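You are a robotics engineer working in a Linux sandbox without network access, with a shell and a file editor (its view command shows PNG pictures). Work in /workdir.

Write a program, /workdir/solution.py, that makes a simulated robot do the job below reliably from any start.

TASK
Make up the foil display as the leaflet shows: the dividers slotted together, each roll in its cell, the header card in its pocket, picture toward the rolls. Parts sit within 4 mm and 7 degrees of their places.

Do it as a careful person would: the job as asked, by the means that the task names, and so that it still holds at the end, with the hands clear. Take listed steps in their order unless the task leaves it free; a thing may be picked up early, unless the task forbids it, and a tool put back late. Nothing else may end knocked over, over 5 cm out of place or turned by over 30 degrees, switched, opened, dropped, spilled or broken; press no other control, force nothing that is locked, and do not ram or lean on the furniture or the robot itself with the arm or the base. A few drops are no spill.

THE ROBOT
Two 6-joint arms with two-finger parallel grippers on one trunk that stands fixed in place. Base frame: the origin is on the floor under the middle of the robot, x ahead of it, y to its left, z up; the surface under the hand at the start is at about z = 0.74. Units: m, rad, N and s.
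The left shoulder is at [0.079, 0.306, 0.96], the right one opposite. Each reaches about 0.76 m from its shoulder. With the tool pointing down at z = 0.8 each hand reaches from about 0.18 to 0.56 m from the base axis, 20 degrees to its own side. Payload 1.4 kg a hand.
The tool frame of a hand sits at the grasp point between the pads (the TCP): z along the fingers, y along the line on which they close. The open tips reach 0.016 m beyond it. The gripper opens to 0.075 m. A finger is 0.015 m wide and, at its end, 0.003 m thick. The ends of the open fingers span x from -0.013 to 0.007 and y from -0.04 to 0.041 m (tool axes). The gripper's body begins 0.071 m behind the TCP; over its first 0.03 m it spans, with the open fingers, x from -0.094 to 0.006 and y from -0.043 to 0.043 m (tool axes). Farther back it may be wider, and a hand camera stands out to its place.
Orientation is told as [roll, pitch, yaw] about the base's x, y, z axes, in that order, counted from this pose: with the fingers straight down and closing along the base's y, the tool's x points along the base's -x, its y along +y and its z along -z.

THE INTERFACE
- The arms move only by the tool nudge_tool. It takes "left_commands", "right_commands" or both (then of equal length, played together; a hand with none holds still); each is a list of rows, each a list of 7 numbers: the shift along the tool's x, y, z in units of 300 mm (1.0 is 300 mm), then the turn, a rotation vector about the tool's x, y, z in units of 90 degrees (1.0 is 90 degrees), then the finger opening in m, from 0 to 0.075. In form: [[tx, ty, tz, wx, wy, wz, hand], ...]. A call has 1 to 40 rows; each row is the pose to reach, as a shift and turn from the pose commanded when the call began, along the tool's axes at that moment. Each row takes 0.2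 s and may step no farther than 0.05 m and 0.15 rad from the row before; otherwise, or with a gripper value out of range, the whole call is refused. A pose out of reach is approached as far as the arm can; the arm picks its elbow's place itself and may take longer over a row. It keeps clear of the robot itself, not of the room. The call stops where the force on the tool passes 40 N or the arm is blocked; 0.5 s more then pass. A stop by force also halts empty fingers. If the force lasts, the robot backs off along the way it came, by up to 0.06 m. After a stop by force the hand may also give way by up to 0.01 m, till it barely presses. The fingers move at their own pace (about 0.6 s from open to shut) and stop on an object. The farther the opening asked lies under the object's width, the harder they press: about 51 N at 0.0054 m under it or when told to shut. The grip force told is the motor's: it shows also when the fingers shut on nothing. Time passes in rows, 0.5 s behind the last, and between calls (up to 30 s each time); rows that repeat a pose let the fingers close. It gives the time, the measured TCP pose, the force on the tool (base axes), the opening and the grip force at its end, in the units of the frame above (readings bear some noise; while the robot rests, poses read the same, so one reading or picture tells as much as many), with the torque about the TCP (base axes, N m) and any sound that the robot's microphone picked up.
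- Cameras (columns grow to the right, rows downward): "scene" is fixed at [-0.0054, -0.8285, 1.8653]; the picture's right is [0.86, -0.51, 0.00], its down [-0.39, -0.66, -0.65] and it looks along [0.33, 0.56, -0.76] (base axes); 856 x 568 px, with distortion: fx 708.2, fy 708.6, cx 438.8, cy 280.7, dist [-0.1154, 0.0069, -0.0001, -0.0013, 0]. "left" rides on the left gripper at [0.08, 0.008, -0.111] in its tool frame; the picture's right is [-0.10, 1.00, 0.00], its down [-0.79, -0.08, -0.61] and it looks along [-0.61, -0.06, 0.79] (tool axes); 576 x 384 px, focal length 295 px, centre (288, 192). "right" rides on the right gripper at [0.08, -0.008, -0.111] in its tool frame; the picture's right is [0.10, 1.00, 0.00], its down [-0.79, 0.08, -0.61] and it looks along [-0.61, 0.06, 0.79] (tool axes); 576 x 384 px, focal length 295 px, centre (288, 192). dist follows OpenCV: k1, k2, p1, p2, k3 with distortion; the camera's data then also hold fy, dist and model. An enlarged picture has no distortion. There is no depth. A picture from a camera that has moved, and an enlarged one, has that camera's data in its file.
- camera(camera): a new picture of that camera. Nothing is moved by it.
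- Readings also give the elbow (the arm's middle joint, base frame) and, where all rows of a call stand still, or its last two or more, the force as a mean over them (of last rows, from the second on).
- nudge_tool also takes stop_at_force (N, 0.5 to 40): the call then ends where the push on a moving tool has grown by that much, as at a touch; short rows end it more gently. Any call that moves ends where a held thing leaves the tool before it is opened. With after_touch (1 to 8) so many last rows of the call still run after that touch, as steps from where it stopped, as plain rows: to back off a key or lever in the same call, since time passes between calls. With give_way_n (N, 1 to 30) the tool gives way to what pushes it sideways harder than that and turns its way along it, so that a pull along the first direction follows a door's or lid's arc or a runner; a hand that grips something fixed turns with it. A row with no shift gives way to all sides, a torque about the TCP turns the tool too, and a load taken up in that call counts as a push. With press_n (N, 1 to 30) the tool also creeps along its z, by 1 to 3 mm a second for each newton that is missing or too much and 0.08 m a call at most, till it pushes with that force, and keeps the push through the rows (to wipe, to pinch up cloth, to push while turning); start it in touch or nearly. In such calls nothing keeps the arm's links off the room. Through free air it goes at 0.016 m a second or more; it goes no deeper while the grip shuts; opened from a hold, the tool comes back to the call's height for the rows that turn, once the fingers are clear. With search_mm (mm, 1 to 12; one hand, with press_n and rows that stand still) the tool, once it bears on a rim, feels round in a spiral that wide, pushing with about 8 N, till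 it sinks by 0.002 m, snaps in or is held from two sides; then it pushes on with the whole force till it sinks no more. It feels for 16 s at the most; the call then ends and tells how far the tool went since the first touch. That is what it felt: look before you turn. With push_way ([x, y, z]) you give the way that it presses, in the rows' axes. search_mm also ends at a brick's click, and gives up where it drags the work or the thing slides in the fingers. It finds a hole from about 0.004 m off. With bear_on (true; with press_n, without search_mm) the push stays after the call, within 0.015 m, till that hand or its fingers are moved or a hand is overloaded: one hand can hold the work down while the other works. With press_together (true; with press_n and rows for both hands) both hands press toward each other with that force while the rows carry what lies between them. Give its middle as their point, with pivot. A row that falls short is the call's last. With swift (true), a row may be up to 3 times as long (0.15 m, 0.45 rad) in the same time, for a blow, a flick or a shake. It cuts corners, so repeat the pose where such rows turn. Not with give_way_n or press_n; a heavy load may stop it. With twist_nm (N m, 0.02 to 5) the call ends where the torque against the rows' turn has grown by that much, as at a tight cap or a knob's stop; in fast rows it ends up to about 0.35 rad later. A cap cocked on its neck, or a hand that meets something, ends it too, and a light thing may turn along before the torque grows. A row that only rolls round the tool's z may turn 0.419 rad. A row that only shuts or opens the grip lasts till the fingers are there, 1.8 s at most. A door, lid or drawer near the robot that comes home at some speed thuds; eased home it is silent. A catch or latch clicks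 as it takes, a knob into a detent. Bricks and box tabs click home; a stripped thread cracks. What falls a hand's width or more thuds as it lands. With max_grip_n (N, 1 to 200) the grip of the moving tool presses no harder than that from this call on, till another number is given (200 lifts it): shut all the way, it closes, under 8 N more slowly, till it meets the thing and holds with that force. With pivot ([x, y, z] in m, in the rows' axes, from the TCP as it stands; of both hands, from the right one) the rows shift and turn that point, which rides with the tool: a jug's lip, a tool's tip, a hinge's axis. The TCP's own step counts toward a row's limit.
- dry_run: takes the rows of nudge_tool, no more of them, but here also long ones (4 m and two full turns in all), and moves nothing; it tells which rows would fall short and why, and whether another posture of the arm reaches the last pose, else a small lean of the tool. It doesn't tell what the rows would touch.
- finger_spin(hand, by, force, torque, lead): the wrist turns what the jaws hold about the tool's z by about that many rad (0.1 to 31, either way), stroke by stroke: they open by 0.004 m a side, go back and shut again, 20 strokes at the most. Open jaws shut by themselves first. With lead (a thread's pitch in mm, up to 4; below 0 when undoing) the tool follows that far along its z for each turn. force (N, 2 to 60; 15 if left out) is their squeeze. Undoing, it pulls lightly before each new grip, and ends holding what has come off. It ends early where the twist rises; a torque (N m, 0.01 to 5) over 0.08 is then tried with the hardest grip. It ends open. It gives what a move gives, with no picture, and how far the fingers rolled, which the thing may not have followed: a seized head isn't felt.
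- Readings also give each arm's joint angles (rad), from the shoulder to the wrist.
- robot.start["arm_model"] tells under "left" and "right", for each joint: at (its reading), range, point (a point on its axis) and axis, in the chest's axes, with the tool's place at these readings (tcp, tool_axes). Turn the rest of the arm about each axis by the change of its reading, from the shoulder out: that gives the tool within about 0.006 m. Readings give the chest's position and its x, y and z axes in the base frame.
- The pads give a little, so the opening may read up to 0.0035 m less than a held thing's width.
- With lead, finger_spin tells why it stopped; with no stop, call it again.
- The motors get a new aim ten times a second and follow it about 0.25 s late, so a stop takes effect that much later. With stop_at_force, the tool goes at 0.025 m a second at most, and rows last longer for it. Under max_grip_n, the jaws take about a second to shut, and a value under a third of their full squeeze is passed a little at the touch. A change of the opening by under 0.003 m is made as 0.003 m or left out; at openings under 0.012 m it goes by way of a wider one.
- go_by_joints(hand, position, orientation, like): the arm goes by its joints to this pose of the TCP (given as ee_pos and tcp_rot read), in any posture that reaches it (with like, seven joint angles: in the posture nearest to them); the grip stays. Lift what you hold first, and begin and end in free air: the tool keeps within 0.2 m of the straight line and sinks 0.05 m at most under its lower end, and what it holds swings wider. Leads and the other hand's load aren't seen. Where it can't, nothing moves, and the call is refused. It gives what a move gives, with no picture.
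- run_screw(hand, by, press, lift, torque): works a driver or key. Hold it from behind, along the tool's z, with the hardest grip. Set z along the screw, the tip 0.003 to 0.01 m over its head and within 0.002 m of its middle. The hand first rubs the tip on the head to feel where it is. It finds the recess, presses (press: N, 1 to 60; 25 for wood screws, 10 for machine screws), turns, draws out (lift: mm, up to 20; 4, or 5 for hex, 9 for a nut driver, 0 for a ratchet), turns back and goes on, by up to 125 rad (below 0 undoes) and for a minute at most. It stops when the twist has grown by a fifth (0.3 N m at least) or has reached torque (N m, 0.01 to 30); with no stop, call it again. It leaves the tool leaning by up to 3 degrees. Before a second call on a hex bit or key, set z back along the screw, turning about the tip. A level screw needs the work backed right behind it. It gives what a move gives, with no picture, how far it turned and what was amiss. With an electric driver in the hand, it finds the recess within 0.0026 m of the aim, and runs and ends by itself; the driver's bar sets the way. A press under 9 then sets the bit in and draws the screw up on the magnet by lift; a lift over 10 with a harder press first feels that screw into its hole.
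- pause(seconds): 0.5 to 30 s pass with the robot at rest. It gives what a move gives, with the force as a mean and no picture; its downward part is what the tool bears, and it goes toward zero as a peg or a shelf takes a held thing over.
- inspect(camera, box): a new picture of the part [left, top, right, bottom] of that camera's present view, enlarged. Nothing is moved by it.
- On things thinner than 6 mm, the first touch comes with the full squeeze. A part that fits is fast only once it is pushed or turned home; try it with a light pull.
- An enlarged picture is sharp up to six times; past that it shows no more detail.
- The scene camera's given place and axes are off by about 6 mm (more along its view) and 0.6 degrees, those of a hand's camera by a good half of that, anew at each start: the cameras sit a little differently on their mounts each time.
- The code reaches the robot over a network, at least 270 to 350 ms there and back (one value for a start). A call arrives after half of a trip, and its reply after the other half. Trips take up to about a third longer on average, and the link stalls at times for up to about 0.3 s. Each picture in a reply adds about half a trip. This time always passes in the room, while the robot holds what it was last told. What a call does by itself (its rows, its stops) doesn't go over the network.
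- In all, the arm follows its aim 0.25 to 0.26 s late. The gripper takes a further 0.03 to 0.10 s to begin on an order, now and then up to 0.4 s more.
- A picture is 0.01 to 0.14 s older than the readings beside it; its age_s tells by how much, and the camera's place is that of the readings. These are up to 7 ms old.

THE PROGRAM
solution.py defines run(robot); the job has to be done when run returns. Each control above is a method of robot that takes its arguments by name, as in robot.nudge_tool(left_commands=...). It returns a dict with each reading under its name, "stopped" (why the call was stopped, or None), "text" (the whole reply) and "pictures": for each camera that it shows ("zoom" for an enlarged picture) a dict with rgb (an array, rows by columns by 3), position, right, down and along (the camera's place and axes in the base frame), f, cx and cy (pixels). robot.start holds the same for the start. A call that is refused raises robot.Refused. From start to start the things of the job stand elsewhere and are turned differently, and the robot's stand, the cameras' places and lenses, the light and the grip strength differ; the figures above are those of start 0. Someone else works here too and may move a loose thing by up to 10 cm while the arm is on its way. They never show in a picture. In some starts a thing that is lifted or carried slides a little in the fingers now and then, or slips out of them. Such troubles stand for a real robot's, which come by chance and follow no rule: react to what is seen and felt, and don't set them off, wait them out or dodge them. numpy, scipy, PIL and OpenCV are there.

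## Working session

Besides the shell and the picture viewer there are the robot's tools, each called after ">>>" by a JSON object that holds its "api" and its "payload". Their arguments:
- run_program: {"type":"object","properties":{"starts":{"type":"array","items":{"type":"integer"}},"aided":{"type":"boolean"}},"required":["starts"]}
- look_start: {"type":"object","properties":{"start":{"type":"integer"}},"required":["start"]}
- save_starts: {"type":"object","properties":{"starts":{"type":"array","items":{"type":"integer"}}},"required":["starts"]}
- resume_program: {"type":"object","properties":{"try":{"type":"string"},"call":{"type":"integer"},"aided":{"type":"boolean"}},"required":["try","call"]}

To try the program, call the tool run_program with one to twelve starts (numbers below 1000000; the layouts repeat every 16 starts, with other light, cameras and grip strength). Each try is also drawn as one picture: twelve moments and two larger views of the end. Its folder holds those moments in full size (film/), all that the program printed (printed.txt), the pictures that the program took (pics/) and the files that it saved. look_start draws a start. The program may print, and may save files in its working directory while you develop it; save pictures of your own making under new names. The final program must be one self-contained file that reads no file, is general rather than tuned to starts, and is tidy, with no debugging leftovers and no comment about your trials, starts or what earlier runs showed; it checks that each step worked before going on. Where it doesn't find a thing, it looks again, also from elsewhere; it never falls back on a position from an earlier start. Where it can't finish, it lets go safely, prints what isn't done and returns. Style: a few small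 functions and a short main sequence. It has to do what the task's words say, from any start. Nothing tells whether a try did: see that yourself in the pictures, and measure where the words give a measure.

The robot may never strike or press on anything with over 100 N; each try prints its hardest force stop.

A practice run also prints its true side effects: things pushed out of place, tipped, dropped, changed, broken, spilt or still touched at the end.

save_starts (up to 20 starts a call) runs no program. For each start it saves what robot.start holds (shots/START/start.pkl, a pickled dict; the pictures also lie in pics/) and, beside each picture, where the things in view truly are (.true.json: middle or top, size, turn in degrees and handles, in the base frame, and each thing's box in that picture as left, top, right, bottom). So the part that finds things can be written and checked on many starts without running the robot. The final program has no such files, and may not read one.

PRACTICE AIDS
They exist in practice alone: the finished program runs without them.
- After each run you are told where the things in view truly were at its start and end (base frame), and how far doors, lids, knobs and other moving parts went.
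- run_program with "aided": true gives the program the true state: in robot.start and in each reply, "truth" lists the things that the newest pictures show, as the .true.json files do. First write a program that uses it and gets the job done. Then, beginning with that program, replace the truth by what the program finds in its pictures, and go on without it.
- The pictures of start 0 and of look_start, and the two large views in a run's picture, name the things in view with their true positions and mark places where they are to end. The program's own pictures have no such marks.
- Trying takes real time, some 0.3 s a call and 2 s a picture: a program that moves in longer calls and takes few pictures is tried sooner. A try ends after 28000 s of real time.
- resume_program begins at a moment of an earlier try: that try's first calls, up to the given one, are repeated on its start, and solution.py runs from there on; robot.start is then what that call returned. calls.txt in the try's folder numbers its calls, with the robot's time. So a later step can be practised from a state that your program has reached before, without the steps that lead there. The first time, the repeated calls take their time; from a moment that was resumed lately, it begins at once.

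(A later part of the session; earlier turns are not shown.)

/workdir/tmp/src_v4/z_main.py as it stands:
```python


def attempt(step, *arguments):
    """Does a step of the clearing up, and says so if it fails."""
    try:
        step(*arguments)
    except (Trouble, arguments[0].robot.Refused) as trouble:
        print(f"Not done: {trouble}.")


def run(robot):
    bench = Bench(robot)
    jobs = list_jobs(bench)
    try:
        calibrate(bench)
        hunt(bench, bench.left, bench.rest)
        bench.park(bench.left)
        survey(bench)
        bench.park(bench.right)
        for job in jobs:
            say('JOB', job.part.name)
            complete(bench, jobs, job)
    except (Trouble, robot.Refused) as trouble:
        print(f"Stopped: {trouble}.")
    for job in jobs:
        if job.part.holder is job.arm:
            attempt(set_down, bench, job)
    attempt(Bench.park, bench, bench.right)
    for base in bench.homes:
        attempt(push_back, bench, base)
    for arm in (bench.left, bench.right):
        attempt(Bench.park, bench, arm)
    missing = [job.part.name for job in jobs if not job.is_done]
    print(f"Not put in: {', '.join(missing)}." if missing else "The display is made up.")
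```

```bash
cd /workdir && cat src/f_plan.py
```

```text
def look_around(bench, near):
    """Views of the table from one place after another, the nearest first."""
    places = ((400, -200), (540, -150), (540, -330), (330, -330), (330, -80), (580, 0), (450, -450), (380, 130), (500, 270))
    for x, y in sorted(places, key=lambda place: norm(np.subtract(place, near))):
        yield view_of(bench, np.array([x, y, TABLE + 64]), 380)


def view_of(bench, target, distance, turn=0):
    """A view of the target by the hand on whose side it lies, steep where the robot's stand would hide it."""
    arm = bench.left if target[1] > 40 else bench.right
    arm.partner.park()
    arm.opening = 75
    arm.travel(arm.vantage(target, distance, arm.azimuth(target) + turn, min(10 + abs(turn) / 3, target[0] / 4 - 70)))
    return bench.look(arm)


def survey(bench):
    """Finds the rolls that stand on the table."""
    best = {roll: 0.15 for roll in bench.rolls if roll.holder is None}
    for roll in best:
        roll.put(None)
    for view in itertools.islice(look_around(bench, (430, -220)), 7):
        for roll, (score, where) in zip(bench.rolls, spot_rolls(view, (230, 800, -520, 160))):
            if score > best.get(roll, np.inf):
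                best[roll] = score
                roll.put(where)
        if min(best.values(), default=1) > 0.45:
            return


def seek(bench, part, near):
    """Finds a part however it lies: first by its colour, then by its edges as seen from two sides."""
    part.put(None)
    tried = []
    for view in look_around(bench, near):
        for spot in stray_spots(view, stray_colour(view, part, bench.scene())):
            if all(norm(spot - old) > 50 for old in tried):
                tried.append(spot)
                views = [view_of(bench, spot, 300, turn) for turn in (-40, 40)]
                colours = [stray_colour(view, part, bench.scene()) for view in views]
                where, share = max((fit(views, [(part, pose(*-part.middle))], guess @ pose(*part.middle),
                                        (5, 5, 5, 8, 8, 8), bench.scene(), tries=4)
                                    for guess in stray_poses(views, colours, part, spot)), key=lambda result: result[1])
                say('seek', part.name, spot, '%.2f' % share, where[:3, 3], where[:3, 2] * 10, truth(part.name.split()[0]))
                if share > 0.5:
                    return part.put(where @ pose(*-part.middle))


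def find(bench, arm, base, turns=(0,)):
    """Takes new looks at the box or the rest, near where it is thought to be; gives them in one frame."""
    target, views = base.pose[:3, 3] + [0, 0, 20], []
    arm.opening = 75
    for turn in turns:
        arm.travel(arm.vantage(target, 380, arm.azimuth(target) + turn, 20))
        views.append(bench.look(arm, apply(base.pose, 1.5 * base.corners)))
        where = sight(bench, views[-1], base, base.pose, (12, 12, 5, 1.5, 1.5, 6))
        if len(views) == 1:
            base.put(levelled(where))
        views[-1].camera = base.pose @ inv(where) @ views[-1].camera
    return views


# ---------------------------------------------------------------- planning

ROLL_OPENING, ROLL_GRIP, CARD_GRIP, SLOT_PLAY = 54, 37, 105, 7


def fingers_at(x, y, z, yaw=0, tilt=20):
    """The tool pose that has its fingertips at this point."""
    return hand_pose(x, y, z, yaw, tilt) @ pose(z=-16)


class Job:
    """How a part goes into the box.

    seat is its pose in the box and grip the tool's pose on the part. The other poses count from
    the seat: the part is first looked at in entry, is steered to within play of start, and then
    goes through the stages, after each of which it has to be seen within leeway of its way.
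    """

    def __init__(self, part, arm, seat, grip, entry, start, play, stages, leeway):
        self.part, self.arm, self.seat, self.grip = part, arm, seat, grip
        self.entry, self.start, self.play, self.stages = entry, start, play, stages
        self.leeway, self.is_done = leeway, False

    def can_seat(self, box, span=503):
        tool = box @ self.seat @ self.grip
        return all(self.arm.reaches(pose(z=lift) @ tool, span) for lift in (0, self.entry[2, 3] + 10))


def on_corner(corner, x, y, z, lean):
    """The pose of a flat part that leans, with its lowest corner at x, y, z."""
    return pose(x, y, z, pitch=lean * np.sign(corner)) @ pose(-corner)


def divider_job(bench, index):
    """One corner dips in first and is drawn against the wall, so that the other end clears the far wall."""
    aside = PITCH / 2 * (-1) ** index
    seat = pose(MIDDLE + aside, 0, FLOOR, yaw=-90) if index < 2 else pose(MIDDLE, -aside, FLOOR)
    way = [on_corner(-62, x, 0, z, lean) for x, z, lean in (
        (-60.5, 35 if index < 2 else 41, 4), (-60.5, 29, 4), (-66, 28, 4), (-65.5, 22.5, 4), (-62.5, 20, 1.5))]
    stages = [way[1:], [pose(z=10)], [pose(z=-1)]]
    return Job(bench.dividers[index], bench.left, seat, fingers_at(0, 0, 18), pose(z=15) @ way[0],
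               way[0], 1.1, stages, (5, 4, 3.5))


def roll_job(bench, index):
    """The roll is held by its upper half, and slides the last of the way by itself."""
    seat = pose(MIDDLE + PITCH * (1 - index // 3), PITCH * (1 - index % 3), FLOOR, yaw=45)
    return Job(bench.rolls[index], bench.right, seat, fingers_at(0, 0, ROLL_GRIP, tilt=40), pose(z=73),
               pose(z=43), 1.1, [[pose(z=30)], [pose(z=21)]], (12, 12, 6))


def card_job(bench):
    """One corner is set down behind the rolls and slid into the pocket, and is then drawn against its end."""
    way = [on_corner(61.5, *place) for place in (
        (58, -3.7, 43, 3.5), (58, -3.7, 31, 3.5), (58, 4.5, 28.5, 3.5), (58, 1, 26, 3.5),
        (65, 1.5, 26, 3.5), (64.5, 1, 22.5, 3.5), (62.5, 0.5, 19, 1))]
    return Job(bench.card, bench.left, pose(64.8, 0, FLOOR, yaw=-90), fingers_at(0, 0, CARD_GRIP, tilt=25),
               pose(0, 12, 8) @ way[0], way[0], 1.9, [way[1:4], way[4:], [pose(z=-1)]], (6, 5.5, 3.5))


def list_jobs(bench):
    """The leaflet's steps."""
    return ([divider_job(bench, index) for index in range(4)] + [roll_job(bench, index) for index in range(9)]
            + [card_job(bench)])


def above(thing, where, grip, gap):
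    """The gripping pose, raised till the fingertips are gap above the top of a thing that stands there."""
    depth = apply(where, thing.corners)[:, 2].max() - apply(where @ grip, [0, 0, 16])[2]
    return pose(z=depth + gap) @ where @ grip


def can_take(arm, thing, where, grip, span=503):
    return arm.reaches(where @ grip, span) and arm.reaches(above(thing, where, grip, 20), span)


def plan_rest(bench, job):
    """The place, along its own length, to which the rest has to be drawn for the card to be in reach."""
    for pull, tilt in sorted(itertools.product(range(0, 200, 10), (25, 20, 10, 0)), key=lambda p: p[0] - 3 * p[1]):
        where, job.grip = levelled(bench.rest.pose) @ pose(-pull), fingers_at(0, 0, CARD_GRIP, tilt=tilt)
        on_table = apply(where, bench.rest.corners)[:, 0].min() > 225
        if on_table and can_take(job.arm, job.part, where @ job.part.place, job.grip, 490):
            return where
    raise Trouble("the header card cannot be brought within reach")


def plan_box(bench, jobs, others, turns):
    """The cheapest way for the box, past the other things, to a place at which all these jobs are in reach."""
    start = levelled(bench.box.pose)
    points = np.vstack([apply(thing.pose, thing.points[::3]) for thing in others])
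    steps = [(np.array(step), norm(np.multiply(step, [1, 1, 2])))
             for step in itertools.product((-10, 0, 10), (-10, 0, 10), turns)]
    queue, ways = [(0, (0, 0, 0), None)], {None: []}
    while queue:
        cost, move, last = heapq.heappop(queue)
        if move in ways:
            continue
        where = pose(*move[:2]) @ start @ pose(yaw=move[2])
        ways[move] = ways[last] + [where]
        outside = np.abs(apply(inv(where), points)[:, :2]) - bench.box.corners[-1, :2]
        room = (norm(np.maximum(outside, 0), axis=1) + np.minimum(outside.max(1), 0)).min()
        if room > 15 and all(job.can_seat(where, 488) for job in reversed(jobs)):
            return ways[move]
        if where[0, 3] > 345 and -20 <= move[2] <= 60 and cost < 700:
            for step, length in steps:
                heapq.heappush(queue, (cost + length * (1 + np.exp((15 - room) / 5)), tuple(move + step), move))
    raise Trouble("the box cannot be brought within reach")


def hand_points(opening):
    return np.vstack([np.linspace(a, b, 7) for hull in hand_hulls(opening) for a, b in itertools.combinations(hull, 2)])


def room_for(points, things):
    """How far, up to 10 mm, the points stay from the things and the table."""
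    near = [thing for thing in things if norm(thing.pose[:2, 3] - points[:, :2].mean(0)) < 280]
    return min([thing.distance(points) for thing in near] + [points[:, 2].min() - TABLE, 10])


def plan_drag(bench, jobs):
    """An empty hand, what it holds the box by (a wall, or the middle roll of a full box), its grip and the way."""
    box, sides = bench.box, [side for side in (1, -1) if bench.rolls[4 - side].holder is not bench.box]
    others = [other for other in bench.things() if box not in (other, other.holder)]
    thing, way = box if sides else bench.rolls[4], plan_box(bench, jobs, others, (-5, 0, 5) if sides else [0])
    holds = [(-48, 64.6 * side, 16, 0) for side in sides] or [(0, 0, 52, -90), (0, 0, 52, 0)]
    places, options = [where @ inv(box.pose) @ thing.pose for where in way[::3] + way[-1:]], []
    for arm, tilt, hold in itertools.product((bench.left, bench.right), (25, 40, 10), holds):
        grip, hand = fingers_at(*hold, tilt), hand_points(22)
        if arm.opening and all(can_take(arm, thing, place, grip, 505) for place in places):
            options.append((min(room_for(apply(place @ grip, hand), others) for place in places), arm, grip))
    if not options:
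        raise Trouble("the box is out of reach")
    _, arm, grip = max(options, key=lambda option: option[0])
    return arm, thing, grip, way


def plan_roll(bench, job):
    """Sets the job's grip, and turns the round roll's frame, so that the hand has reach and room."""
    roll, arm, box, hand = job.part, job.arm, levelled(bench.box.pose), hand_points(ROLL_OPENING)
    others, options = [thing for thing in bench.things() if thing is not roll], []
    for tilt in range(20, 56, 5):
        job.grip = fingers_at(0, 0, ROLL_GRIP, tilt=tilt)
        at_seat = apply(box @ job.seat @ job.stages[-1][-1] @ job.grip, hand)
        room = room_for(at_seat, [thing for thing in others if thing.is_round and thing.holder is None])
        for turn in range(-70, 71, 10) if job.can_seat(box, 495) else ():
            where = pose(*roll.pose[:2, 3], TABLE, arm.azimuth(roll.pose[:, 3]) + turn)
            if can_take(arm, roll, where, job.grip, 497):
                lens = above(roll, where, job.grip, 27) @ arm.mount[:, 3]
                view = room_for(np.linspace(lens[:3], apply(where, roll.middle), 20), others)
                clear = min(room, room_for(apply(where @ job.grip, hand), others))
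                merit = clear + 0.1 * view - 0.25 * tilt - 0.04 * abs(turn)
                options.append((merit, job.grip, where))
    if not options:
        raise Trouble(f"the {roll.name} is out of reach")
    _, job.grip, where = max(options, key=lambda option: option[0])
    roll.put(where)


def standing_tilt(grip):
    """The tool's tilt at which a roll, held by its sides in that grip, stands upright."""
    return (bearing(grip[2, [2, 0]]) + 90) % 180 - 90


def plan_rescue(bench, roll):
    """The arm, opening and grip with which to take a fallen roll, and the tilt at which it then stands, if any."""
    middle, axis = apply(roll.pose, roll.middle), roll.pose[:3, 2] * np.sign(roll.pose[2, 2])
    others, options = [thing for thing in bench.things() if thing is not roll], []
    for arm, turn, tilt, along in itertools.product((bench.right, bench.left), range(-112, 113, 4),
                                                    (-35, -15, 0, 15, 30, 50), (0, 18)):
        tool = hand_pose(*middle + along * axis, arm.azimuth(middle) + turn, tilt) @ pose(z=-11)
        grip, skew = inv(roll.pose) @ tool, abs(axis @ tool[:3, 1])
        opening = ROLL_OPENING if skew < 0.036 else 75 if skew > 0.995 and not along else None
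        if opening and can_take(arm, roll, roll.pose, grip, 500):
            upright = standing_tilt(grip) if opening < 75 and -44 < standing_tilt(grip) < 59 else None
            room = min(room_for(apply(tool, hand_points(opening)), others), 6)
            merit = room + 4 * (upright is not None) - 0.15 * along - 0.01 * abs(turn) - 5 * skew * (opening < 75)
            options.append((merit, arm, opening, grip, upright))
    if not options:
        raise Trouble(f"the {roll.name} lies out of reach")
    return max(options, key=lambda option: option[0])[1:]


def plan_set_down(bench, arm, roll, grip, upright):
    """The tool pose that sets a held roll on the nearest roomy spot, upright or else lying."""
    others, hand = [thing for thing in bench.things() if thing is not roll], hand_points(75)
    tilt = upright
    if upright is None:
        tilt = (bearing(inv(grip)[[2, 0], 2]) % 180 - 90) * (abs(grip[2, 1]) < 0.5)
    options = []
    for x, y, turn in itertools.product(range(310, 500, 30), range(-400, 121, 30), range(-100, 101, 25)):
        tool = hand_pose(x, y, 0, arm.azimuth([x, y]) + turn, tilt)
        tool[2, 3] = TABLE + 2 - apply(tool @ inv(grip), roll.points)[:, 2].min()
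        if all(arm.reaches(pose(z=lift) @ tool, 495) for lift in (0, 80)):
            gap = min(min(thing.distance(tool[None, :3, 3]) for thing in others), 75 if upright is not None else 130)
            options.append((gap - 0.1 * norm((tool - roll.pose)[:2, 3]) - 0.05 * abs(turn), tool))
    for _, tool in sorted(options, key=lambda option: -option[0]):
        if room_for(apply(tool, hand), others) > 3:
            return tool
    raise Trouble(f"there is no room to stand the {roll.name} up")


def push_stances(bench, base, way):
    """Openings and tool poses for a push along x on a wall at x = 0: with both fingertips, or the side of one."""
    height, lean = (8, 0) if base is bench.rest else (22, 15)
    sideways = [(6, pose(-9, 0, height, pitch=-lean) @ fingers_at(0, 0, 0, yaw, tilt))
                for tilt in (15, 0) for yaw in (-90, 90)]
    if base is bench.rest:
        return sideways
    return [(50, fingers_at(-7, 0, 24, tilt=tilt)) for tilt in (45, 35, 25)] + sideways * int(way == 0)


def plan_push(bench, base, gap):
    """The arm, its opening and its stops for one stroke that narrows the gap, and where the base then stands."""
    axis = int(abs(gap[1]) > 22 or gap[0] < 22 and base is bench.box)
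    shift = np.copysign(max(abs(gap[axis]), 20), gap[axis]) * np.eye(2)[axis]
    turn = np.clip(gap[5], -0.35 * norm(shift), 0.35 * norm(shift))
    goal, way = base.pose @ pose(*shift, yaw=turn), bearing(shift)
    wall = pose(MIDDLE * axis, yaw=way) @ pose(-base.corners[:, axis].max(), -40 * turn / norm(shift))
    for (opening, stance), arm in itertools.product(push_stances(bench, base, way), (bench.left, bench.right)):
        start, touch = base.pose @ wall @ pose(-15) @ stance, wall @ stance
        stops = [pose(z=60) @ start, start, base.pose @ touch, pose(z=3) @ goal @ touch]
        if all(arm.reaches(stop) for stop in stops) and arm.has_room(stops):
            return arm, opening, stops, goal
    raise Trouble(f"the {base.name} cannot be pushed back")
```

```bash
cd /workdir && cat src/g_work.py src/h_job.py src/z_main.py
```

```text
# ---------------------------------------------------------------- handling

def carrying_height(thing):
    return TABLE + 150 if thing.is_round else TRAVEL


def clear_of_card(bench, thing, grip):
    """The grip, leaned away from the tall card where that stands next to the thing."""
    if thing is not bench.dividers[3] or thing.holder is not bench.rest:
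        return grip
    return pose(0, 0, 30, roll=14 * np.sign(thing.place[0, 1])) @ pose(0, 0, -30) @ grip


def grasp(bench, arm, thing, grip, opening):
    """Looks at a thing from just above, comes down on it and shuts the fingers."""
    base, approach = thing.holder or thing, clear_of_card(bench, thing, grip)
    arm.opening = opening
    arm.travel(above(thing, thing.pose, approach, 39), carrying_height(thing))
    arm.move(pose(z=-12) @ arm.aim, pace=4)
    base.put(sight(bench, bench.look(arm), base, base.pose, (7, 7, 4, 1.5, 1.5, 2)))
    arm.shift(above(thing, thing.pose, approach, 9), pace=3)
    arm.shift(thing.pose @ approach)
    if norm(step_between(arm.pose, thing.pose @ approach)[:3]) > 6:
        raise Trouble(f"the fingers do not get round the {thing.name}")
    if approach is not grip:
        arm.shift(thing.pose @ between(approach, grip, 0.85))
    arm.grip(0, max_grip_n=30)
    say('grasped', thing.name, 'w %.1f' % arm.width, step_between(thing.pose @ grip, arm.pose))
    if not arm.holds(thing):
        raise Trouble(f"the fingers missed the {thing.name}")


def let_go(arm, opening, rise=35):
    arm.grip(opening)
    arm.move(pose(z=rise) @ arm.aim, pace=8)


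def drag(bench, arm, thing, grip, way):
    """Slides the box or the rest along a way of poses, holding it by thing."""
    base, opening = thing.holder or thing, 46 if thing.is_round else 22
    arm.partner.park()
    grasp(bench, arm, thing, grip, opening)
    stops = [pose(z=1) @ where @ inv(levelled(base.pose)) @ arm.pose for where in way[2:-1:2] + way[-1:]]
    arm.shift(*stops, pace=10)
    arm.shift(stops[-1], pace=10)
    arm.move(between(arm.pose, arm.aim, 0.6))
    let_go(arm, opening)
    base.put(way[-1])
    find(bench, arm, base)


def turn_to_reach(arm, divider, grip):
    if not can_take(arm, divider, divider.pose, grip):
        divider.place = divider.place @ pose(yaw=180)


def arrange(bench, jobs):
    """Brings the rest and the box within reach for the jobs that are left."""
    left, card, coming = bench.left, jobs[-1], [job for job in jobs if not job.is_done]
    waiting = [job for job in jobs if job.part.holder is bench.rest and left.opening]
    for span in range(497, 506, 2) if len(waiting) == 5 else [506] * 5:
        if card in waiting and not can_take(left, card.part, levelled(bench.rest.pose) @ card.part.place, card.grip, span):
            goal = plan_rest(bench, card)
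            if norm((goal - bench.rest.pose)[:2, 3]) > 5:
                turn_to_reach(left, waiting[0].part, waiting[0].grip)
                drag(bench, left, waiting[0].part, waiting[0].grip, [goal @ pose(-SLOT_PLAY)])
        elif not all(job.can_seat(levelled(bench.box.pose), span) for job in coming):
            drag(bench, *plan_drag(bench, coming))
        else:
            return
    raise Trouble("the box and the rest cannot be brought within reach")


def push_back(bench, base):
    """Pushes the box or the rest till it stands near where it stood before it was drawn up."""
    for _ in range(6):
        hunt(bench, bench.left, base)
        gap = step_between(base.pose, bench.homes[base])
        say('push', base.name, gap)
        if norm(gap[:2]) < 35 and abs(gap[5]) < 22:
            return
        bench.left.park()
        arm, opening, (over, start, touch, end), goal = plan_push(bench, base, gap)
        arm.opening = opening
        arm.travel(over)
        arm.shift(pose(z=20) @ start, pace=8)
        arm.shift(start)
        arm.shift(touch, end, pace=5, stop_at_force=20)
        arm.move(over @ inv(touch) @ arm.pose, pace=8)
        base.put(goal)
        bench.right.park()
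    raise Trouble(f"the {base.name} is not back in its place")


class Watcher:
    """The idle arm, posted to see a seat from the side of the hand that works there.

    The hand that holds the tall card cannot see the box, so the card is watched from two posts.
    Each post is kept with the box's pose as it is seen from there.
    """

    def __init__(self, bench, job):
        self.bench, self.job, self.arm = bench, job, job.arm.partner
        box = levelled(bench.box.pose)
        yaw = bearing((box @ job.seat)[:, 0]) - 90 * self.arm.side
        yaw += np.clip(self.arm.azimuth(box[:, 3]) - yaw, -15, 15)
        stands = (([45, 0, 30], 65), ([10, -15, 30], 0)) if job.part is bench.card else (([0, 0, 30], 0),)
        self.posts = [[self.take_post(box, apply(box, target), yaw + turn), box] for target, turn in stands]

    def take_post(self, box, target, yaw):
        self.arm.opening, job = 75, self.job
        for distance in (430, 470, 510, 550):
            post = self.arm.vantage(target, distance, yaw, 28)
            self.arm.travel(post)
            if job.arm.has_room([pose(z=z) @ box @ job.seat @ job.grip for z in (job.entry[2, 3] + 25, -5)]):
                break
        return post

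    def views(self):
        """Two views, brought into one frame by the box that both show."""
        bench, box, job, views = self.bench, self.bench.box, self.job, []
        field = np.vstack([corners(-75, 75, -70, 70, 0, 110), apply(job.seat @ job.start, job.part.corners)])
        if len(self.posts) == 1:
            views.append(bench.look(job.arm, apply(box.pose, field)))
            box.put(sight(bench, views[0], box, box.pose, (5, 5, 4, 1.5, 1.5, 1.5)))
        self.posts.reverse()
        for post in self.posts:
            if norm(step_between(self.arm.aim, post[0])) > 10:
                self.arm.travel(post[0])
            views.append(bench.look(self.arm, apply(post[1], field)))
            post[1] = sight(bench, views[-1], box, post[1], (6, 6, 5, 1.5, 1.5, 1.5))
            views[-1].camera = box.pose @ inv(post[1]) @ views[-1].camera
        return views

    def measure(self):
        """Finds how the part sits in the hand."""
        arm, part = self.job.arm, self.job.part
        if not arm.holds(part):
            raise Trouble(f"the {part.name} is not in the hand")
        views, held, others = self.views(), [(part, part.place)], self.bench.scene(part)
        where, share = fit(views, held, arm.pose, (3, 1.5, 3, 1.5, 2, 1.5), others, enough=0.92, tries=5)
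        if share < 0.65:
            wider, better = fit(views, held, arm.pose, (7, 2, 7, 2, 12, 2), others, tries=20)
            if better > share + 0.05:
                where, share = wider, better
        if share > 0.35:
            part.put(where @ part.place, arm)


def check_seat(bench, job, views):
    """Marks the job as done if the views show its part at home."""
    part, seat = job.part, bench.box.pose @ job.seat
    where, share = fit(views, [(part, np.eye(4))], seat, (1.5, 1.5, 6, 2, 3, 1), bench.scene(part), enough=0.7)
    say('seat', part.name, '%.2f' % share, step_between(seat, where))
    if share > 0.5:
        part.put(where, bench.box)
        job.is_done = max(miss(part, seat)) < 3.2
    if job.is_done:
        part.place = job.seat


def miss(part, goal):
    """How far a part's foot is from where goal has it: lengthwise, sideways and in height."""
    feet = np.outer([-62, 62], [not part.is_round, 0, 0])
    return np.abs(apply(inv(goal) @ part.pose, feet) - feet).max(0)


def lead(bench, job, watcher, *way, pace):
    """Moves the held part through poses counted from its seat, looks, and gives its miss from the last."""
    job.arm.shift(*[bench.box.pose @ job.seat @ step @ inv(job.part.place) for step in way], pace=pace)
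    watcher.measure()
    say('lead', job.part.name, '%.0f' % way[-1][2, 3], step_between(bench.box.pose @ job.seat @ way[-1], job.part.pose), 'grip', step_between(inv(job.grip), job.part.place), 'F', _STATE['reply'][job.arm.name + '_ft_force'][2])
    return miss(job.part, bench.box.pose @ job.seat @ way[-1])


def steer(bench, job, watcher, goal, play):
    """Brings the held part to the goal, always from above, so that the joints trail alike.

    Tells whether it got there without landing on something.
    """
    aim = goal
    for _ in range(7):
        lead(bench, job, watcher, pose(z=13) @ aim, aim, pace=1.5)
        seat = bench.box.pose @ job.seat
        gaps = miss(job.part, seat @ goal)
        if gaps[2] > 12 or norm(gaps[:2]) < play and gaps[2] < 1.6 * play:
            break
        aim = between(inv(seat) @ job.part.pose, goal, 0.75 if max(gaps) < 2 else 1)
    return gaps[2] <= 12


def descend(bench, job, watcher):
    """Leads the held part down stage by stage; tells whether it got through all of them."""
    for stage in job.stages:
        gaps = lead(bench, job, watcher, *stage, pace=1.5)
        if 0 < gaps[2] - job.leeway[2] < 2:
            gaps = lead(bench, job, watcher, stage[-1], pace=1.5)
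        if any(gaps > job.leeway):
            say('STUCK', gaps)
            return False
    return True


def insert(bench, job, watcher):
    for _ in range(3):
        steer(bench, job, watcher, job.entry, 3.5)
        if steer(bench, job, watcher, job.start, job.play) and descend(bench, job, watcher):
            return
        clear = bench.box.pose @ job.seat @ pose(z=15) @ job.entry @ inv(job.part.place)
        job.arm.move(pose(z=clear[2, 3] - job.arm.pose[2, 3]) @ job.arm.pose, clear, pace=6)
    raise Trouble(f"the {job.part.name} does not go in")


def stand_up(bench, roll):
    """Takes a fallen roll and stands it on the table, or lays it where that can be done next."""
    arm, opening, grip, upright = plan_rescue(bench, roll)
    goal = plan_set_down(bench, arm, roll, grip, upright)
    say('rescue', arm.name, opening, upright, (roll.pose @ grip)[:3, 3], 'to', goal[:3, 3])
    arm.partner.park()
    grasp(bench, arm, roll, grip, opening)
    roll.put(None)
    arm.move(pose(z=40) @ arm.aim, pace=6)
    arm.travel(pose(z=40) @ goal, TABLE + 160)
    arm.shift(pose(z=15) @ goal)
    arm.shift(goal, pace=3)
    let_go(arm, opening, 70)
    roll.put(goal @ inv(grip))
    arm.park()


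def stands(roll):
    return abs(roll.pose[2, 2]) > 0.97 and apply(roll.pose, roll.middle)[2] < TABLE + 40


def pick_up(bench, job):
    arm, part = job.arm, job.part
    if part.place is None:
        raise Trouble(f"the {part.name} is not to be seen")
    if part.is_round:
        for _ in range(2):
            if not stands(part):
                stand_up(bench, part)
        plan_roll(bench, job)
    elif part.holder is bench.rest and part is not bench.card:
        turn_to_reach(arm, part, job.grip)
    grasp(bench, arm, part, job.grip, 22 if part in bench.dividers else ROLL_OPENING)
    rise = 45 if part.holder is bench.box else 25
    part.holder, part.place = arm, inv(job.grip)
    arm.move(pose(z=rise) @ arm.aim, pace=6)


def put_in(bench, job):
    arm, part = job.arm, job.part
    watcher = Watcher(bench, job)
    arm.travel(bench.box.pose @ job.seat @ pose(z=15) @ job.entry @ job.grip, carrying_height(part))
    insert(bench, job, watcher)
    let_go(arm, 43 if part.is_round else 14, 55 if part is bench.card else 35)
    part.put(None)
    check_seat(bench, job, watcher.views())


def set_down(bench, job):
    """Leaves a part that did not go in on a free spot of the table."""
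    arm, part = job.arm, job.part
    goal = plan_set_down(bench, arm, part, inv(part.place), standing_tilt(inv(part.place)) if part.is_round else 20)
    arm.travel(pose(z=40) @ goal)
    arm.shift(goal, pace=3)
    let_go(arm, 75, 70)
    part.put(None)


# ---------------------------------------------------------------- the job

def take_stock(bench, job, is_thorough):
    """After a mishap: lifts the hands and finds the things anew."""
    part, near = job.part, job.arm.pose[:2, 3]
    if part.holder is job.arm and not job.arm.holds(part):
        part.put(None)
    for arm in (job.arm, job.arm.partner):
        if part.holder is not arm:
            let_go(arm, min(arm.width + 10, 75) if arm.opening == 0 else arm.opening)
        arm.park()
    idle = job.arm.partner
    hunt(bench, idle, bench.box)
    if part.holder is job.arm:
        if not part.is_round or norm(step_between(inv(job.grip), part.place)) < 14:
            return
        idle.park()
        set_down(bench, job)
        job.arm.park()
    if part.holder is not bench.rest:
        check_seat(bench, job, find(bench, idle, bench.box, (25, -25)))
    if not part.is_round:
        idle.park()
        hunt(bench, bench.left, bench.rest)
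    elif not job.is_done:
        part.put(None)
        survey(bench)
    if part.place is None or part.holder is None and is_thorough:
        seek(bench, part, near)


def complete(bench, jobs, job):
    for attempt in range(6):
        try:
            if attempt:
                take_stock(bench, job, attempt % 2 == 0)
            if not job.is_done:
                arrange(bench, jobs)
                if job.part.holder is not job.arm:
                    pick_up(bench, job)
                put_in(bench, job)
        except Trouble as trouble:
            print(f"Trying again: {trouble}.")
            say('TROUBLE', trouble)
        if job.is_done:
            return
    raise Trouble(f"the {job.part.name} could not be put in")


def clear_up(bench, jobs):
    """Empties the hands, puts back what was drawn up and parks the arms; says what of that fails."""
    steps = [(set_down, bench, job) for job in jobs if job.part.holder is job.arm] + [(bench.right.park,)]
    steps += [(push_back, bench, base) for base in bench.homes] + [(bench.left.park,), (bench.right.park,)]
    for step, *arguments in steps:
        try:
            step(*arguments)
        except (Trouble, bench.robot.Refused) as trouble:
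            print(f"Not done: {trouble}.")


def run(robot):
    bench = Bench(robot)
    jobs = list_jobs(bench)
    try:
        calibrate(bench)
        hunt(bench, bench.left, bench.rest)
        bench.homes = {base: levelled(base.pose) for base in (bench.rest, bench.box)}
        bench.left.park()
        survey(bench)
        bench.right.park()
        for job in jobs:
            say('JOB', job.part.name)
            complete(bench, jobs, job)
    except (Trouble, robot.Refused) as trouble:
        print(f"Stopped: {trouble}.")
    clear_up(bench, jobs)
    missing = [job.part.name for job in jobs if not job.is_done]
    print(f"Not put in: {', '.join(missing)}." if missing else "The display is made up.")
```

```bash
cd /workdir && cat src/e_bench.py; cat tmp/b3.py; cat dev/hook.py
```

```text
# ---------------------------------------------------------------- the bench

class Bench:
    """The arms and all that is known of the things on the table."""

    def __init__(self, robot):
        self.robot = robot
        self.left, self.right = Arm(robot, "left"), Arm(robot, "right")
        self.left.partner, self.right.partner = self.right, self.left
        self.box, self.rest, self.card = make_box(), make_rest(), make_card()
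        self.dividers = [make_divider(f"divider {index + 1}", index < 2) for index in range(4)]
        self.rolls = [make_roll(colour) for colour in COLOURS]
        for index, part in enumerate(self.dividers + [self.card]):
            part.holder, part.place = self.rest, pose(45 * index - 90, 0, 6, yaw=-90)
        self.homes = {}

    def things(self):
        """Every thing whose pose is known."""
        every = [self.box, self.rest, self.card] + self.dividers + self.rolls
        return [thing for thing in every if getattr(thing.holder or thing, "place", True) is not None]

    def group(self, base):
        """A base with the parts that stand in it, each with its place."""
        parts = self.dividers + self.rolls + [self.card]
        return [(base, np.eye(4))] + [(part, part.place) for part in parts if part.holder is base]

    def scene(self, *without):
        return [(thing, thing.pose) for thing in self.things() if thing not in without]

    def look(self, arm, points=None, window=None):
        """A picture by that arm's camera, enlarged on the points or on a window of pixels."""
        camera = arm.pose @ arm.mount
        if points is not None:
            seen = apply(inv(camera), points)
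            pixels = arm.focal * seen[:, :2] / np.maximum(seen[:, 2:], 1) + arm.centre
            low = np.clip(pixels.min(0) - 15, 0, [480, 320])
            window = np.r_[low, np.clip(pixels.max(0) + 15, low + [96, 64], [576, 384])]
        if window is None:
            picture = self.robot.camera(camera=arm.name)["pictures"][arm.name]
        else:
            picture = self.robot.inspect(camera=arm.name, box=[int(edge) for edge in window])["pictures"]["zoom"]
        return View(picture, camera, self.left.hulls() + self.right.hulls())


def match(bench, view, base, guess, doubt, **options):
    """Fits a thing, with the dividers in it, to a view; rolls have play, and count only when they fill the box."""
    firm = [base] + bench.dividers + bench.rolls * all(roll.holder is base for roll in bench.rolls)
    group = [(body, place) for body, place in bench.group(base) if body in firm]
    others = [] if base.place is None else bench.scene(*dict(group))
    return fit([view], group, guess, doubt, [(body, guess @ inv(base.pose) @ at) for body, at in others], **options)


def sight(bench, view, thing, guess, doubt):
    """Where the view shows a thing that should be near the guess."""
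    where, share = match(bench, view, thing, guess, doubt)
    if share < 0.5:
        raise Trouble(f"the {thing.name} is not where it was")
    return where


def hunt(bench, arm, base):
    """Searches the table for the box or the rest, from one place after another."""
    across = 0 if base is bench.box else 250
    places = [(x, y + across) for x, y in ((480, 0), (390, 0), (560, 0), (450, 110), (450, -110))]
    arm.opening = 75
    for x, y in places if base.place is None else [base.pose[:2, 3]] + places:
        target = np.array([x, y, TABLE + 20])
        arm.travel(arm.vantage(target, 440, arm.azimuth(target), 15))
        view = bench.look(arm)
        guess, score = search(view, bench.group(base), (270, 700, across - 200, across + 200), range(-64, 65, 8))
        if score > 0.45:
            where, share = max((match(bench, view, base, start, (12, 12, 15, 4, 4, 5), enough=0.8)
                                for start in (guess, guess @ pose(yaw=-90 * np.sign(bearing(guess[:, 0]))))),
                               key=lambda result: result[1])
            if share > 0.55:
                return base.put(where)
    raise Trouble(f"the {base.name} is not to be seen")


def find_fingertips(views, mount):
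    """The rays to the two open fingertips, which are what stays dark in all of the views."""
    grey, rays = np.max([view.rgb.mean(2) for view in views], 0), []
    for centre in views[0].pixels(apply(inv(mount), FINGERTIPS)):
        grid = centre + np.stack(np.meshgrid(*[np.arange(-40, 40, 0.25)] * 2), -1)
        patch = np.uint8(np.minimum(sample(grey, grid), np.percentile(grey, 30)))
        labels = cv2.connectedComponents(cv2.threshold(patch, 0, 1, cv2.THRESH_BINARY_INV | cv2.THRESH_OTSU)[1])[1]
        rows, columns = np.nonzero(labels == np.bincount(labels[labels > 0]).argmax())
        apex = grid[rows, columns][rows < rows.min() + 12].mean(0)
        rays.append(views[0].rays(apex))
    return np.array(rays)


def solve_offsets(bench, sightings, mounts, fingertips):
    """Sets the joint offsets, camera mounts and box pose that best explain the sightings; gives the worst miss."""
    first = bench.box.pose

    def misses(values):
        bench.box.put(pose(*(first[:2, 3] + 50 * values[:2]), TABLE, bearing(first[:, 0]) + 10 * values[2]))
        rows = []
        for arm, own in zip(mounts, values[3:].reshape(-1, 12)):
            arm.set_offsets(own[:6] * [1, 1, 1.2, 4, 3, 3])
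            arm.mount = mounts[arm] @ from_step(own[6:] * [3, 3, 5, 0.35, 0.35, 0.35])
            if arm in fingertips:
                seen = apply(inv(arm.mount), FINGERTIPS)
                rows.append((seen / seen[:, 2:] - fingertips[arm]).ravel() / 0.002)
        for arm, angles, seen in sightings:
            where = arm.pose_at(angles) @ arm.mount @ seen
            rows.append(step_between(bench.box.pose, where) / [1, 1, 1, 0.3, 0.3, 0.3])
        return np.concatenate([values] + rows)

    values = least_squares(misses, np.zeros(3 + 12 * len(mounts)), ftol=1e-3).x
    return np.abs(misses(values)[len(values):]).max()


def calibrate(bench):
    """Learns where the hands truly are by looking at the box from many postures."""
    mounts = {arm: arm.mount for arm in (bench.right, bench.left)}
    for _ in range(3):
        sightings, fingertips = [], {}
        for arm in mounts:
            arm.partner.park()
            hunt(bench, arm, bench.box)
            views = []
            for turn, tilt, distance in ((0, 25, 420), (45, 20, 360), (40, 5, 330), (0, 40, 420), (0, 5, 330),
                                         (-50, 5, 330), (-35, 25, 380)):
                target = bench.box.pose[:3, 3] + [0, 0, 20]
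                arm.travel(arm.vantage(target, distance, arm.azimuth(target) + turn * arm.side, tilt))
                views.append(bench.look(arm, window=(144, 0, 432, 192)))
                where, share = fit(views[-1:], bench.group(bench.box), bench.box.pose, (12, 12, 12, 3, 3, 3),
                                   enough=0.8, tries=16)
                if share > 0.65:
                    sightings.append((arm, arm.angles, inv(views[-1].camera) @ where))
                    solve_offsets(bench, sightings, mounts, fingertips)
            fingertips[arm] = find_fingertips(views, mounts[arm])
        enough = all(sum(sighting[0] is arm for sighting in sightings) >= 4 for arm in mounts)
        if enough and solve_offsets(bench, sightings, mounts, fingertips) < 5:
            return
    raise Trouble("the hands could not be calibrated")

from b1 import *
h=np.array([body_room(-1,s) for s in HIT]);f=np.array([body_room(-1,s) for s in FREE[::3]])
print('hit',np.percentile(h,[5,50,90,95,99,100]),'free rejected',(f<6).mean())
for s in HIT[h>6]: print(s[:3,3],joints_for(-1,s)[0],body_room(-1,s).round())
from lay2 import truth_bench
for i in range(16):
    b=truth_bench(i);J=list_jobs(b);o=''
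    for a in(b.right,b.left):
        t=b.box.pose[:3,3]+[0,0,20];T=[]
        for turn,tilt,d in ((0, 25, 420), (45, 20, 360), (40, 5, 330), (0, 40, 420), (0, 5, 330),(-50, 5, 330), (-35, 25, 380)):
            v=a.vantage(t,d,a.azimuth(t)+turn*a.side,tilt);T.append(round(np.degrees(np.arccos(-v[2,2]))-tilt))
        o+=' '+a.name[0]+''.join('%d,'%x for x in T)
    r0=b.rest.pose;r=plan_rest(b,J[-1]);b.rest.put(r@pose(-5*(norm(r-r0)>5)))
    arm,thing,grip,W=plan_drag(b,J);b.box.put(W[-1]);box=W[-1]
    o+=' box %s %.0f'%(box[:2,3].astype(int),bearing(box[:,0]))
    for j in(J[0],J[2],J[4],J[-1]):
        a=j.arm.partner;yaw=bearing((box@j.seat)[:,0])-90*a.side;yaw+=np.clip(a.azimuth(box[:,3])-yaw,-15,15)
        for target,turn in((([45, 0, 30], 65), ([10, -15, 30], 0)) if j is J[-1] else (([0, 0, 30], 0),)):
            v=a.vantage(apply(box,target),430,yaw+turn,28)
            o+=' |%+.0f t%.0f sw%.0f'%(bearing(v[:,2])-yaw-turn,np.degrees(np.arccos(-v[2,2])),a.angles_for(v)[0][0])
    T=[]
    for j in J[4:13]:
        if j.part.place is None: continue
        plan_roll(b,j);T.append('%d/%d'%(round(standing_tilt(j.grip)),round(bearing(j.part.pose[:,0])-j.arm.azimuth(j.part.pose[:,3]))));j.part.put(box@j.seat,b.box)
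    print(i,o,' '.join(t for t in T if t!='20/0'),flush=True)

# ---- development hooks
import pickle, time, traceback
np.set_printoptions(precision=1,suppress=True,linewidth=200)
_LOG=[];_TXT=open('log.txt','w');_STATE={'call':0,'truth':{}}
def say(*a):
    print('[%d]'%_STATE['call'],*a,file=_TXT,flush=True)
class _Robot:
    def __init__(s,r): s.r=r;s.start=r.start;s.Refused=r.Refused
    def __getattr__(s,n):
        f=getattr(s.r,n)
        def g(**k):
            _snap();o=f(**k);_STATE['call']+=1
            if o.get('truth'): _STATE['truth']=o['truth']
            if n in('camera','inspect') and 'arms' in _STATE:
                p=list(o['pictures'].values())[0];a=_STATE['arms'][k['camera']]
                d=step_between(a.reading@a._m0,camera_pose(p))
                if norm(d)>2.5: say('  drift',d)
            if 'clock' in o: _STATE['reply']=o
            odd=[l for l in o['text'].split('\n') if n=='nudge_tool' and not l.startswith(('clock','left_','right_','chest','left joints','right joints','stops so far'))]
            if odd or o.get('stopped'): say('TEXT',o.get('stopped'),odd)
            return o
        return g
_View_init=View.__init__
def _vi(s,picture,camera,hulls):
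    _View_init(s,picture,camera,hulls);s.id=len(_LOG)
    _LOG.append(dict(rgb=cv2.imencode('.jpg',picture['rgb'],[cv2.IMWRITE_JPEG_QUALITY,97,cv2.IMWRITE_JPEG_SAMPLING_FACTOR,cv2.IMWRITE_JPEG_SAMPLING_FACTOR_444])[1],f=picture['f'],cx=picture['cx'],cy=picture['cy'],camera=camera,hulls=hulls,truth=_STATE['truth'],call=_STATE['call'],fits=[]))
View.__init__=_vi
_fit=fit
def fit(views,group,guess,doubt,others=(),**k):
    t=time.time();w,q=_fit(views,group,guess,doubt,others,**k)
    say('fit',group[0][0].name,[v.id for v in views],'q %.2f'%q,'moved',step_between(guess,w),'%.1fs'%(time.time()-t))
    _LOG[views[0].id]['fits'].append(dict(views=[(v.id,v.camera) for v in views],group=[(b.name,p) for b,p in group],guess=guess,doubt=doubt,others=[(b.name,p) for b,p in others],where=w,q=q))
    return w,q
_search=search
def search(*a):
    w,s=_search(*a);say('search',a[1][0][0].name,a[0].id,'%.2f'%s,w[:2,3],'%.0f'%bearing(w[:,0]));return w,s
_solve=solve_offsets
def solve_offsets(bench,sightings,mounts,tips):
    t=time.time();m=_solve(bench,sightings,mounts,tips)
    if len(tips)==2:
        say('calib miss %.1f n %d %.1fs'%(m,len(sightings),time.time()-t),'box',bench.box.pose[:2,3],'%.1f'%bearing(bench.box.pose[:,0]))
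        for a in mounts: say('   ',a.name,a.offsets,'mount',(a.mount-mounts[a])[:3,3],step_between(mounts[a],a.mount)[3:])
        pickle.dump(([(a.name,q,s) for a,q,s in sightings],{a.name:m for a,m in mounts.items()},{a.name:t for a,t in tips.items()}),open('calib.pkl','wb'))
    return m
_run=run
def run(robot):
    try: _run(_Robot(robot))
    except Exception: say(traceback.format_exc());print(traceback.format_exc()[-700:])
    finally: _snap();pickle.dump(_SNAPS,open('states.pkl','wb'));pickle.dump(_LOG,open('views.pkl','wb'));_TXT.close()
_follow=Arm.follow
def _fo(s,goals,**k):
    j0=s.joints.copy();o=_follow(s,goals,**k);m=step_between(goals[-1],s.pose)
    if norm(m[:3])>12 or norm(m[3:])>3.5 or _STATE.get('verbose'):
        j,sp=s.angles_for(goals[-1])
        say('  mv',s.name[0],len(goals),'to',goals[-1][:3,3],'miss',s.pose[:3,3]-goals[-1][:3,3],'dj',s.joints-j,'span %.0f'%sp,'F',np.array(_STATE['reply'][s.name+'_ft_force']),'w %.1f'%s.width,*(['j',j] if norm(m[:3])>8 else []))
    return o
Arm.follow=_fo
_Arm_init=Arm.__init__
def _ai(s,robot,name):
    _Arm_init(s,robot,name);s._m0=s.mount.copy();_STATE.setdefault('arms',{})[name]=s
Arm.__init__=_ai
# state snapshots for resuming
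_SNAPS={}
def _snap():
    b=_STATE.get('bench');J=_STATE.get('jobs')
    if b is None or J is None: return
    T=[b.box,b.rest,b.card]+b.dividers+b.rolls
    _SNAPS[_STATE['call']]=dict(arms={a.name:(a.offsets.copy(),a.mount.copy(),a.slack,a.opening,a.command) for a in(b.left,b.right)},
        things={t.name:(t.holder and t.holder.name,t.place) for t in T},jobs=[(j.grip,j.is_done) for j in J],homes={k.name:v for k,v in b.homes.items()})
def restore(robot,run,call):
    st=dict(robot.start);st['pictures']={n:robot.r.camera(camera=n)['pictures'][n] for n in('left','right')};robot.start=st
    b=Bench(robot);J=list_jobs(b);s=pickle.load(open(f'/workdir/runs/{run}/states.pkl','rb'))[call];_STATE['call']=call+2
    T={t.name:t for t in [b.box,b.rest,b.card,b.left,b.right]+b.dividers+b.rolls}
    for a in(b.left,b.right): o,a.mount,a.slack,a.opening,a.command=s['arms'][a.name];a.set_offsets(o)
    for n,(h,p) in s['things'].items(): T[n].holder,T[n].place=T.get(h),p
    for j,(g,d) in zip(J,s['jobs']): j.grip,j.is_done=g,d
    b.homes={T[k]:v for k,v in s.get('homes',{}).items()}
    return b,J
_list_jobs=list_jobs
def list_jobs(b):
    _STATE['bench']=b;_STATE['jobs']=_list_jobs(b);return _STATE['jobs']
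def truth(*names):
    return [(t['name'][:9],np.round(np.array(t['centre'])*1e3),t['yaw'],t['tilt']) for t in _STATE['truth'] if any(n in t['name'] for n in names)]
def restore_old(robot,run,done):
    st=dict(robot.start);st['pictures']={n:robot.r.camera(camera=n)['pictures'][n] for n in('left','right')};robot.start=st
    b=Bench(robot);J=list_jobs(b);S,M,F=pickle.load(open(f'/workdir/runs/{run}/calib.pkl','rb'));A={'left':b.left,'right':b.right}
    S=[(A[n],q,s) for n,q,s in S];b.box.put(levelled(tool_at(S[0][0].side,S[0][1])@M[S[0][0].name]@S[0][2]))
    solve_offsets(b,S,{A[n]:m for n,m in M.items()},{A[n]:m for n,m in F.items()})
    for j in J[:done]: j.is_done=True;j.part.holder,j.part.place=b.box,j.seat
    return b,J
```

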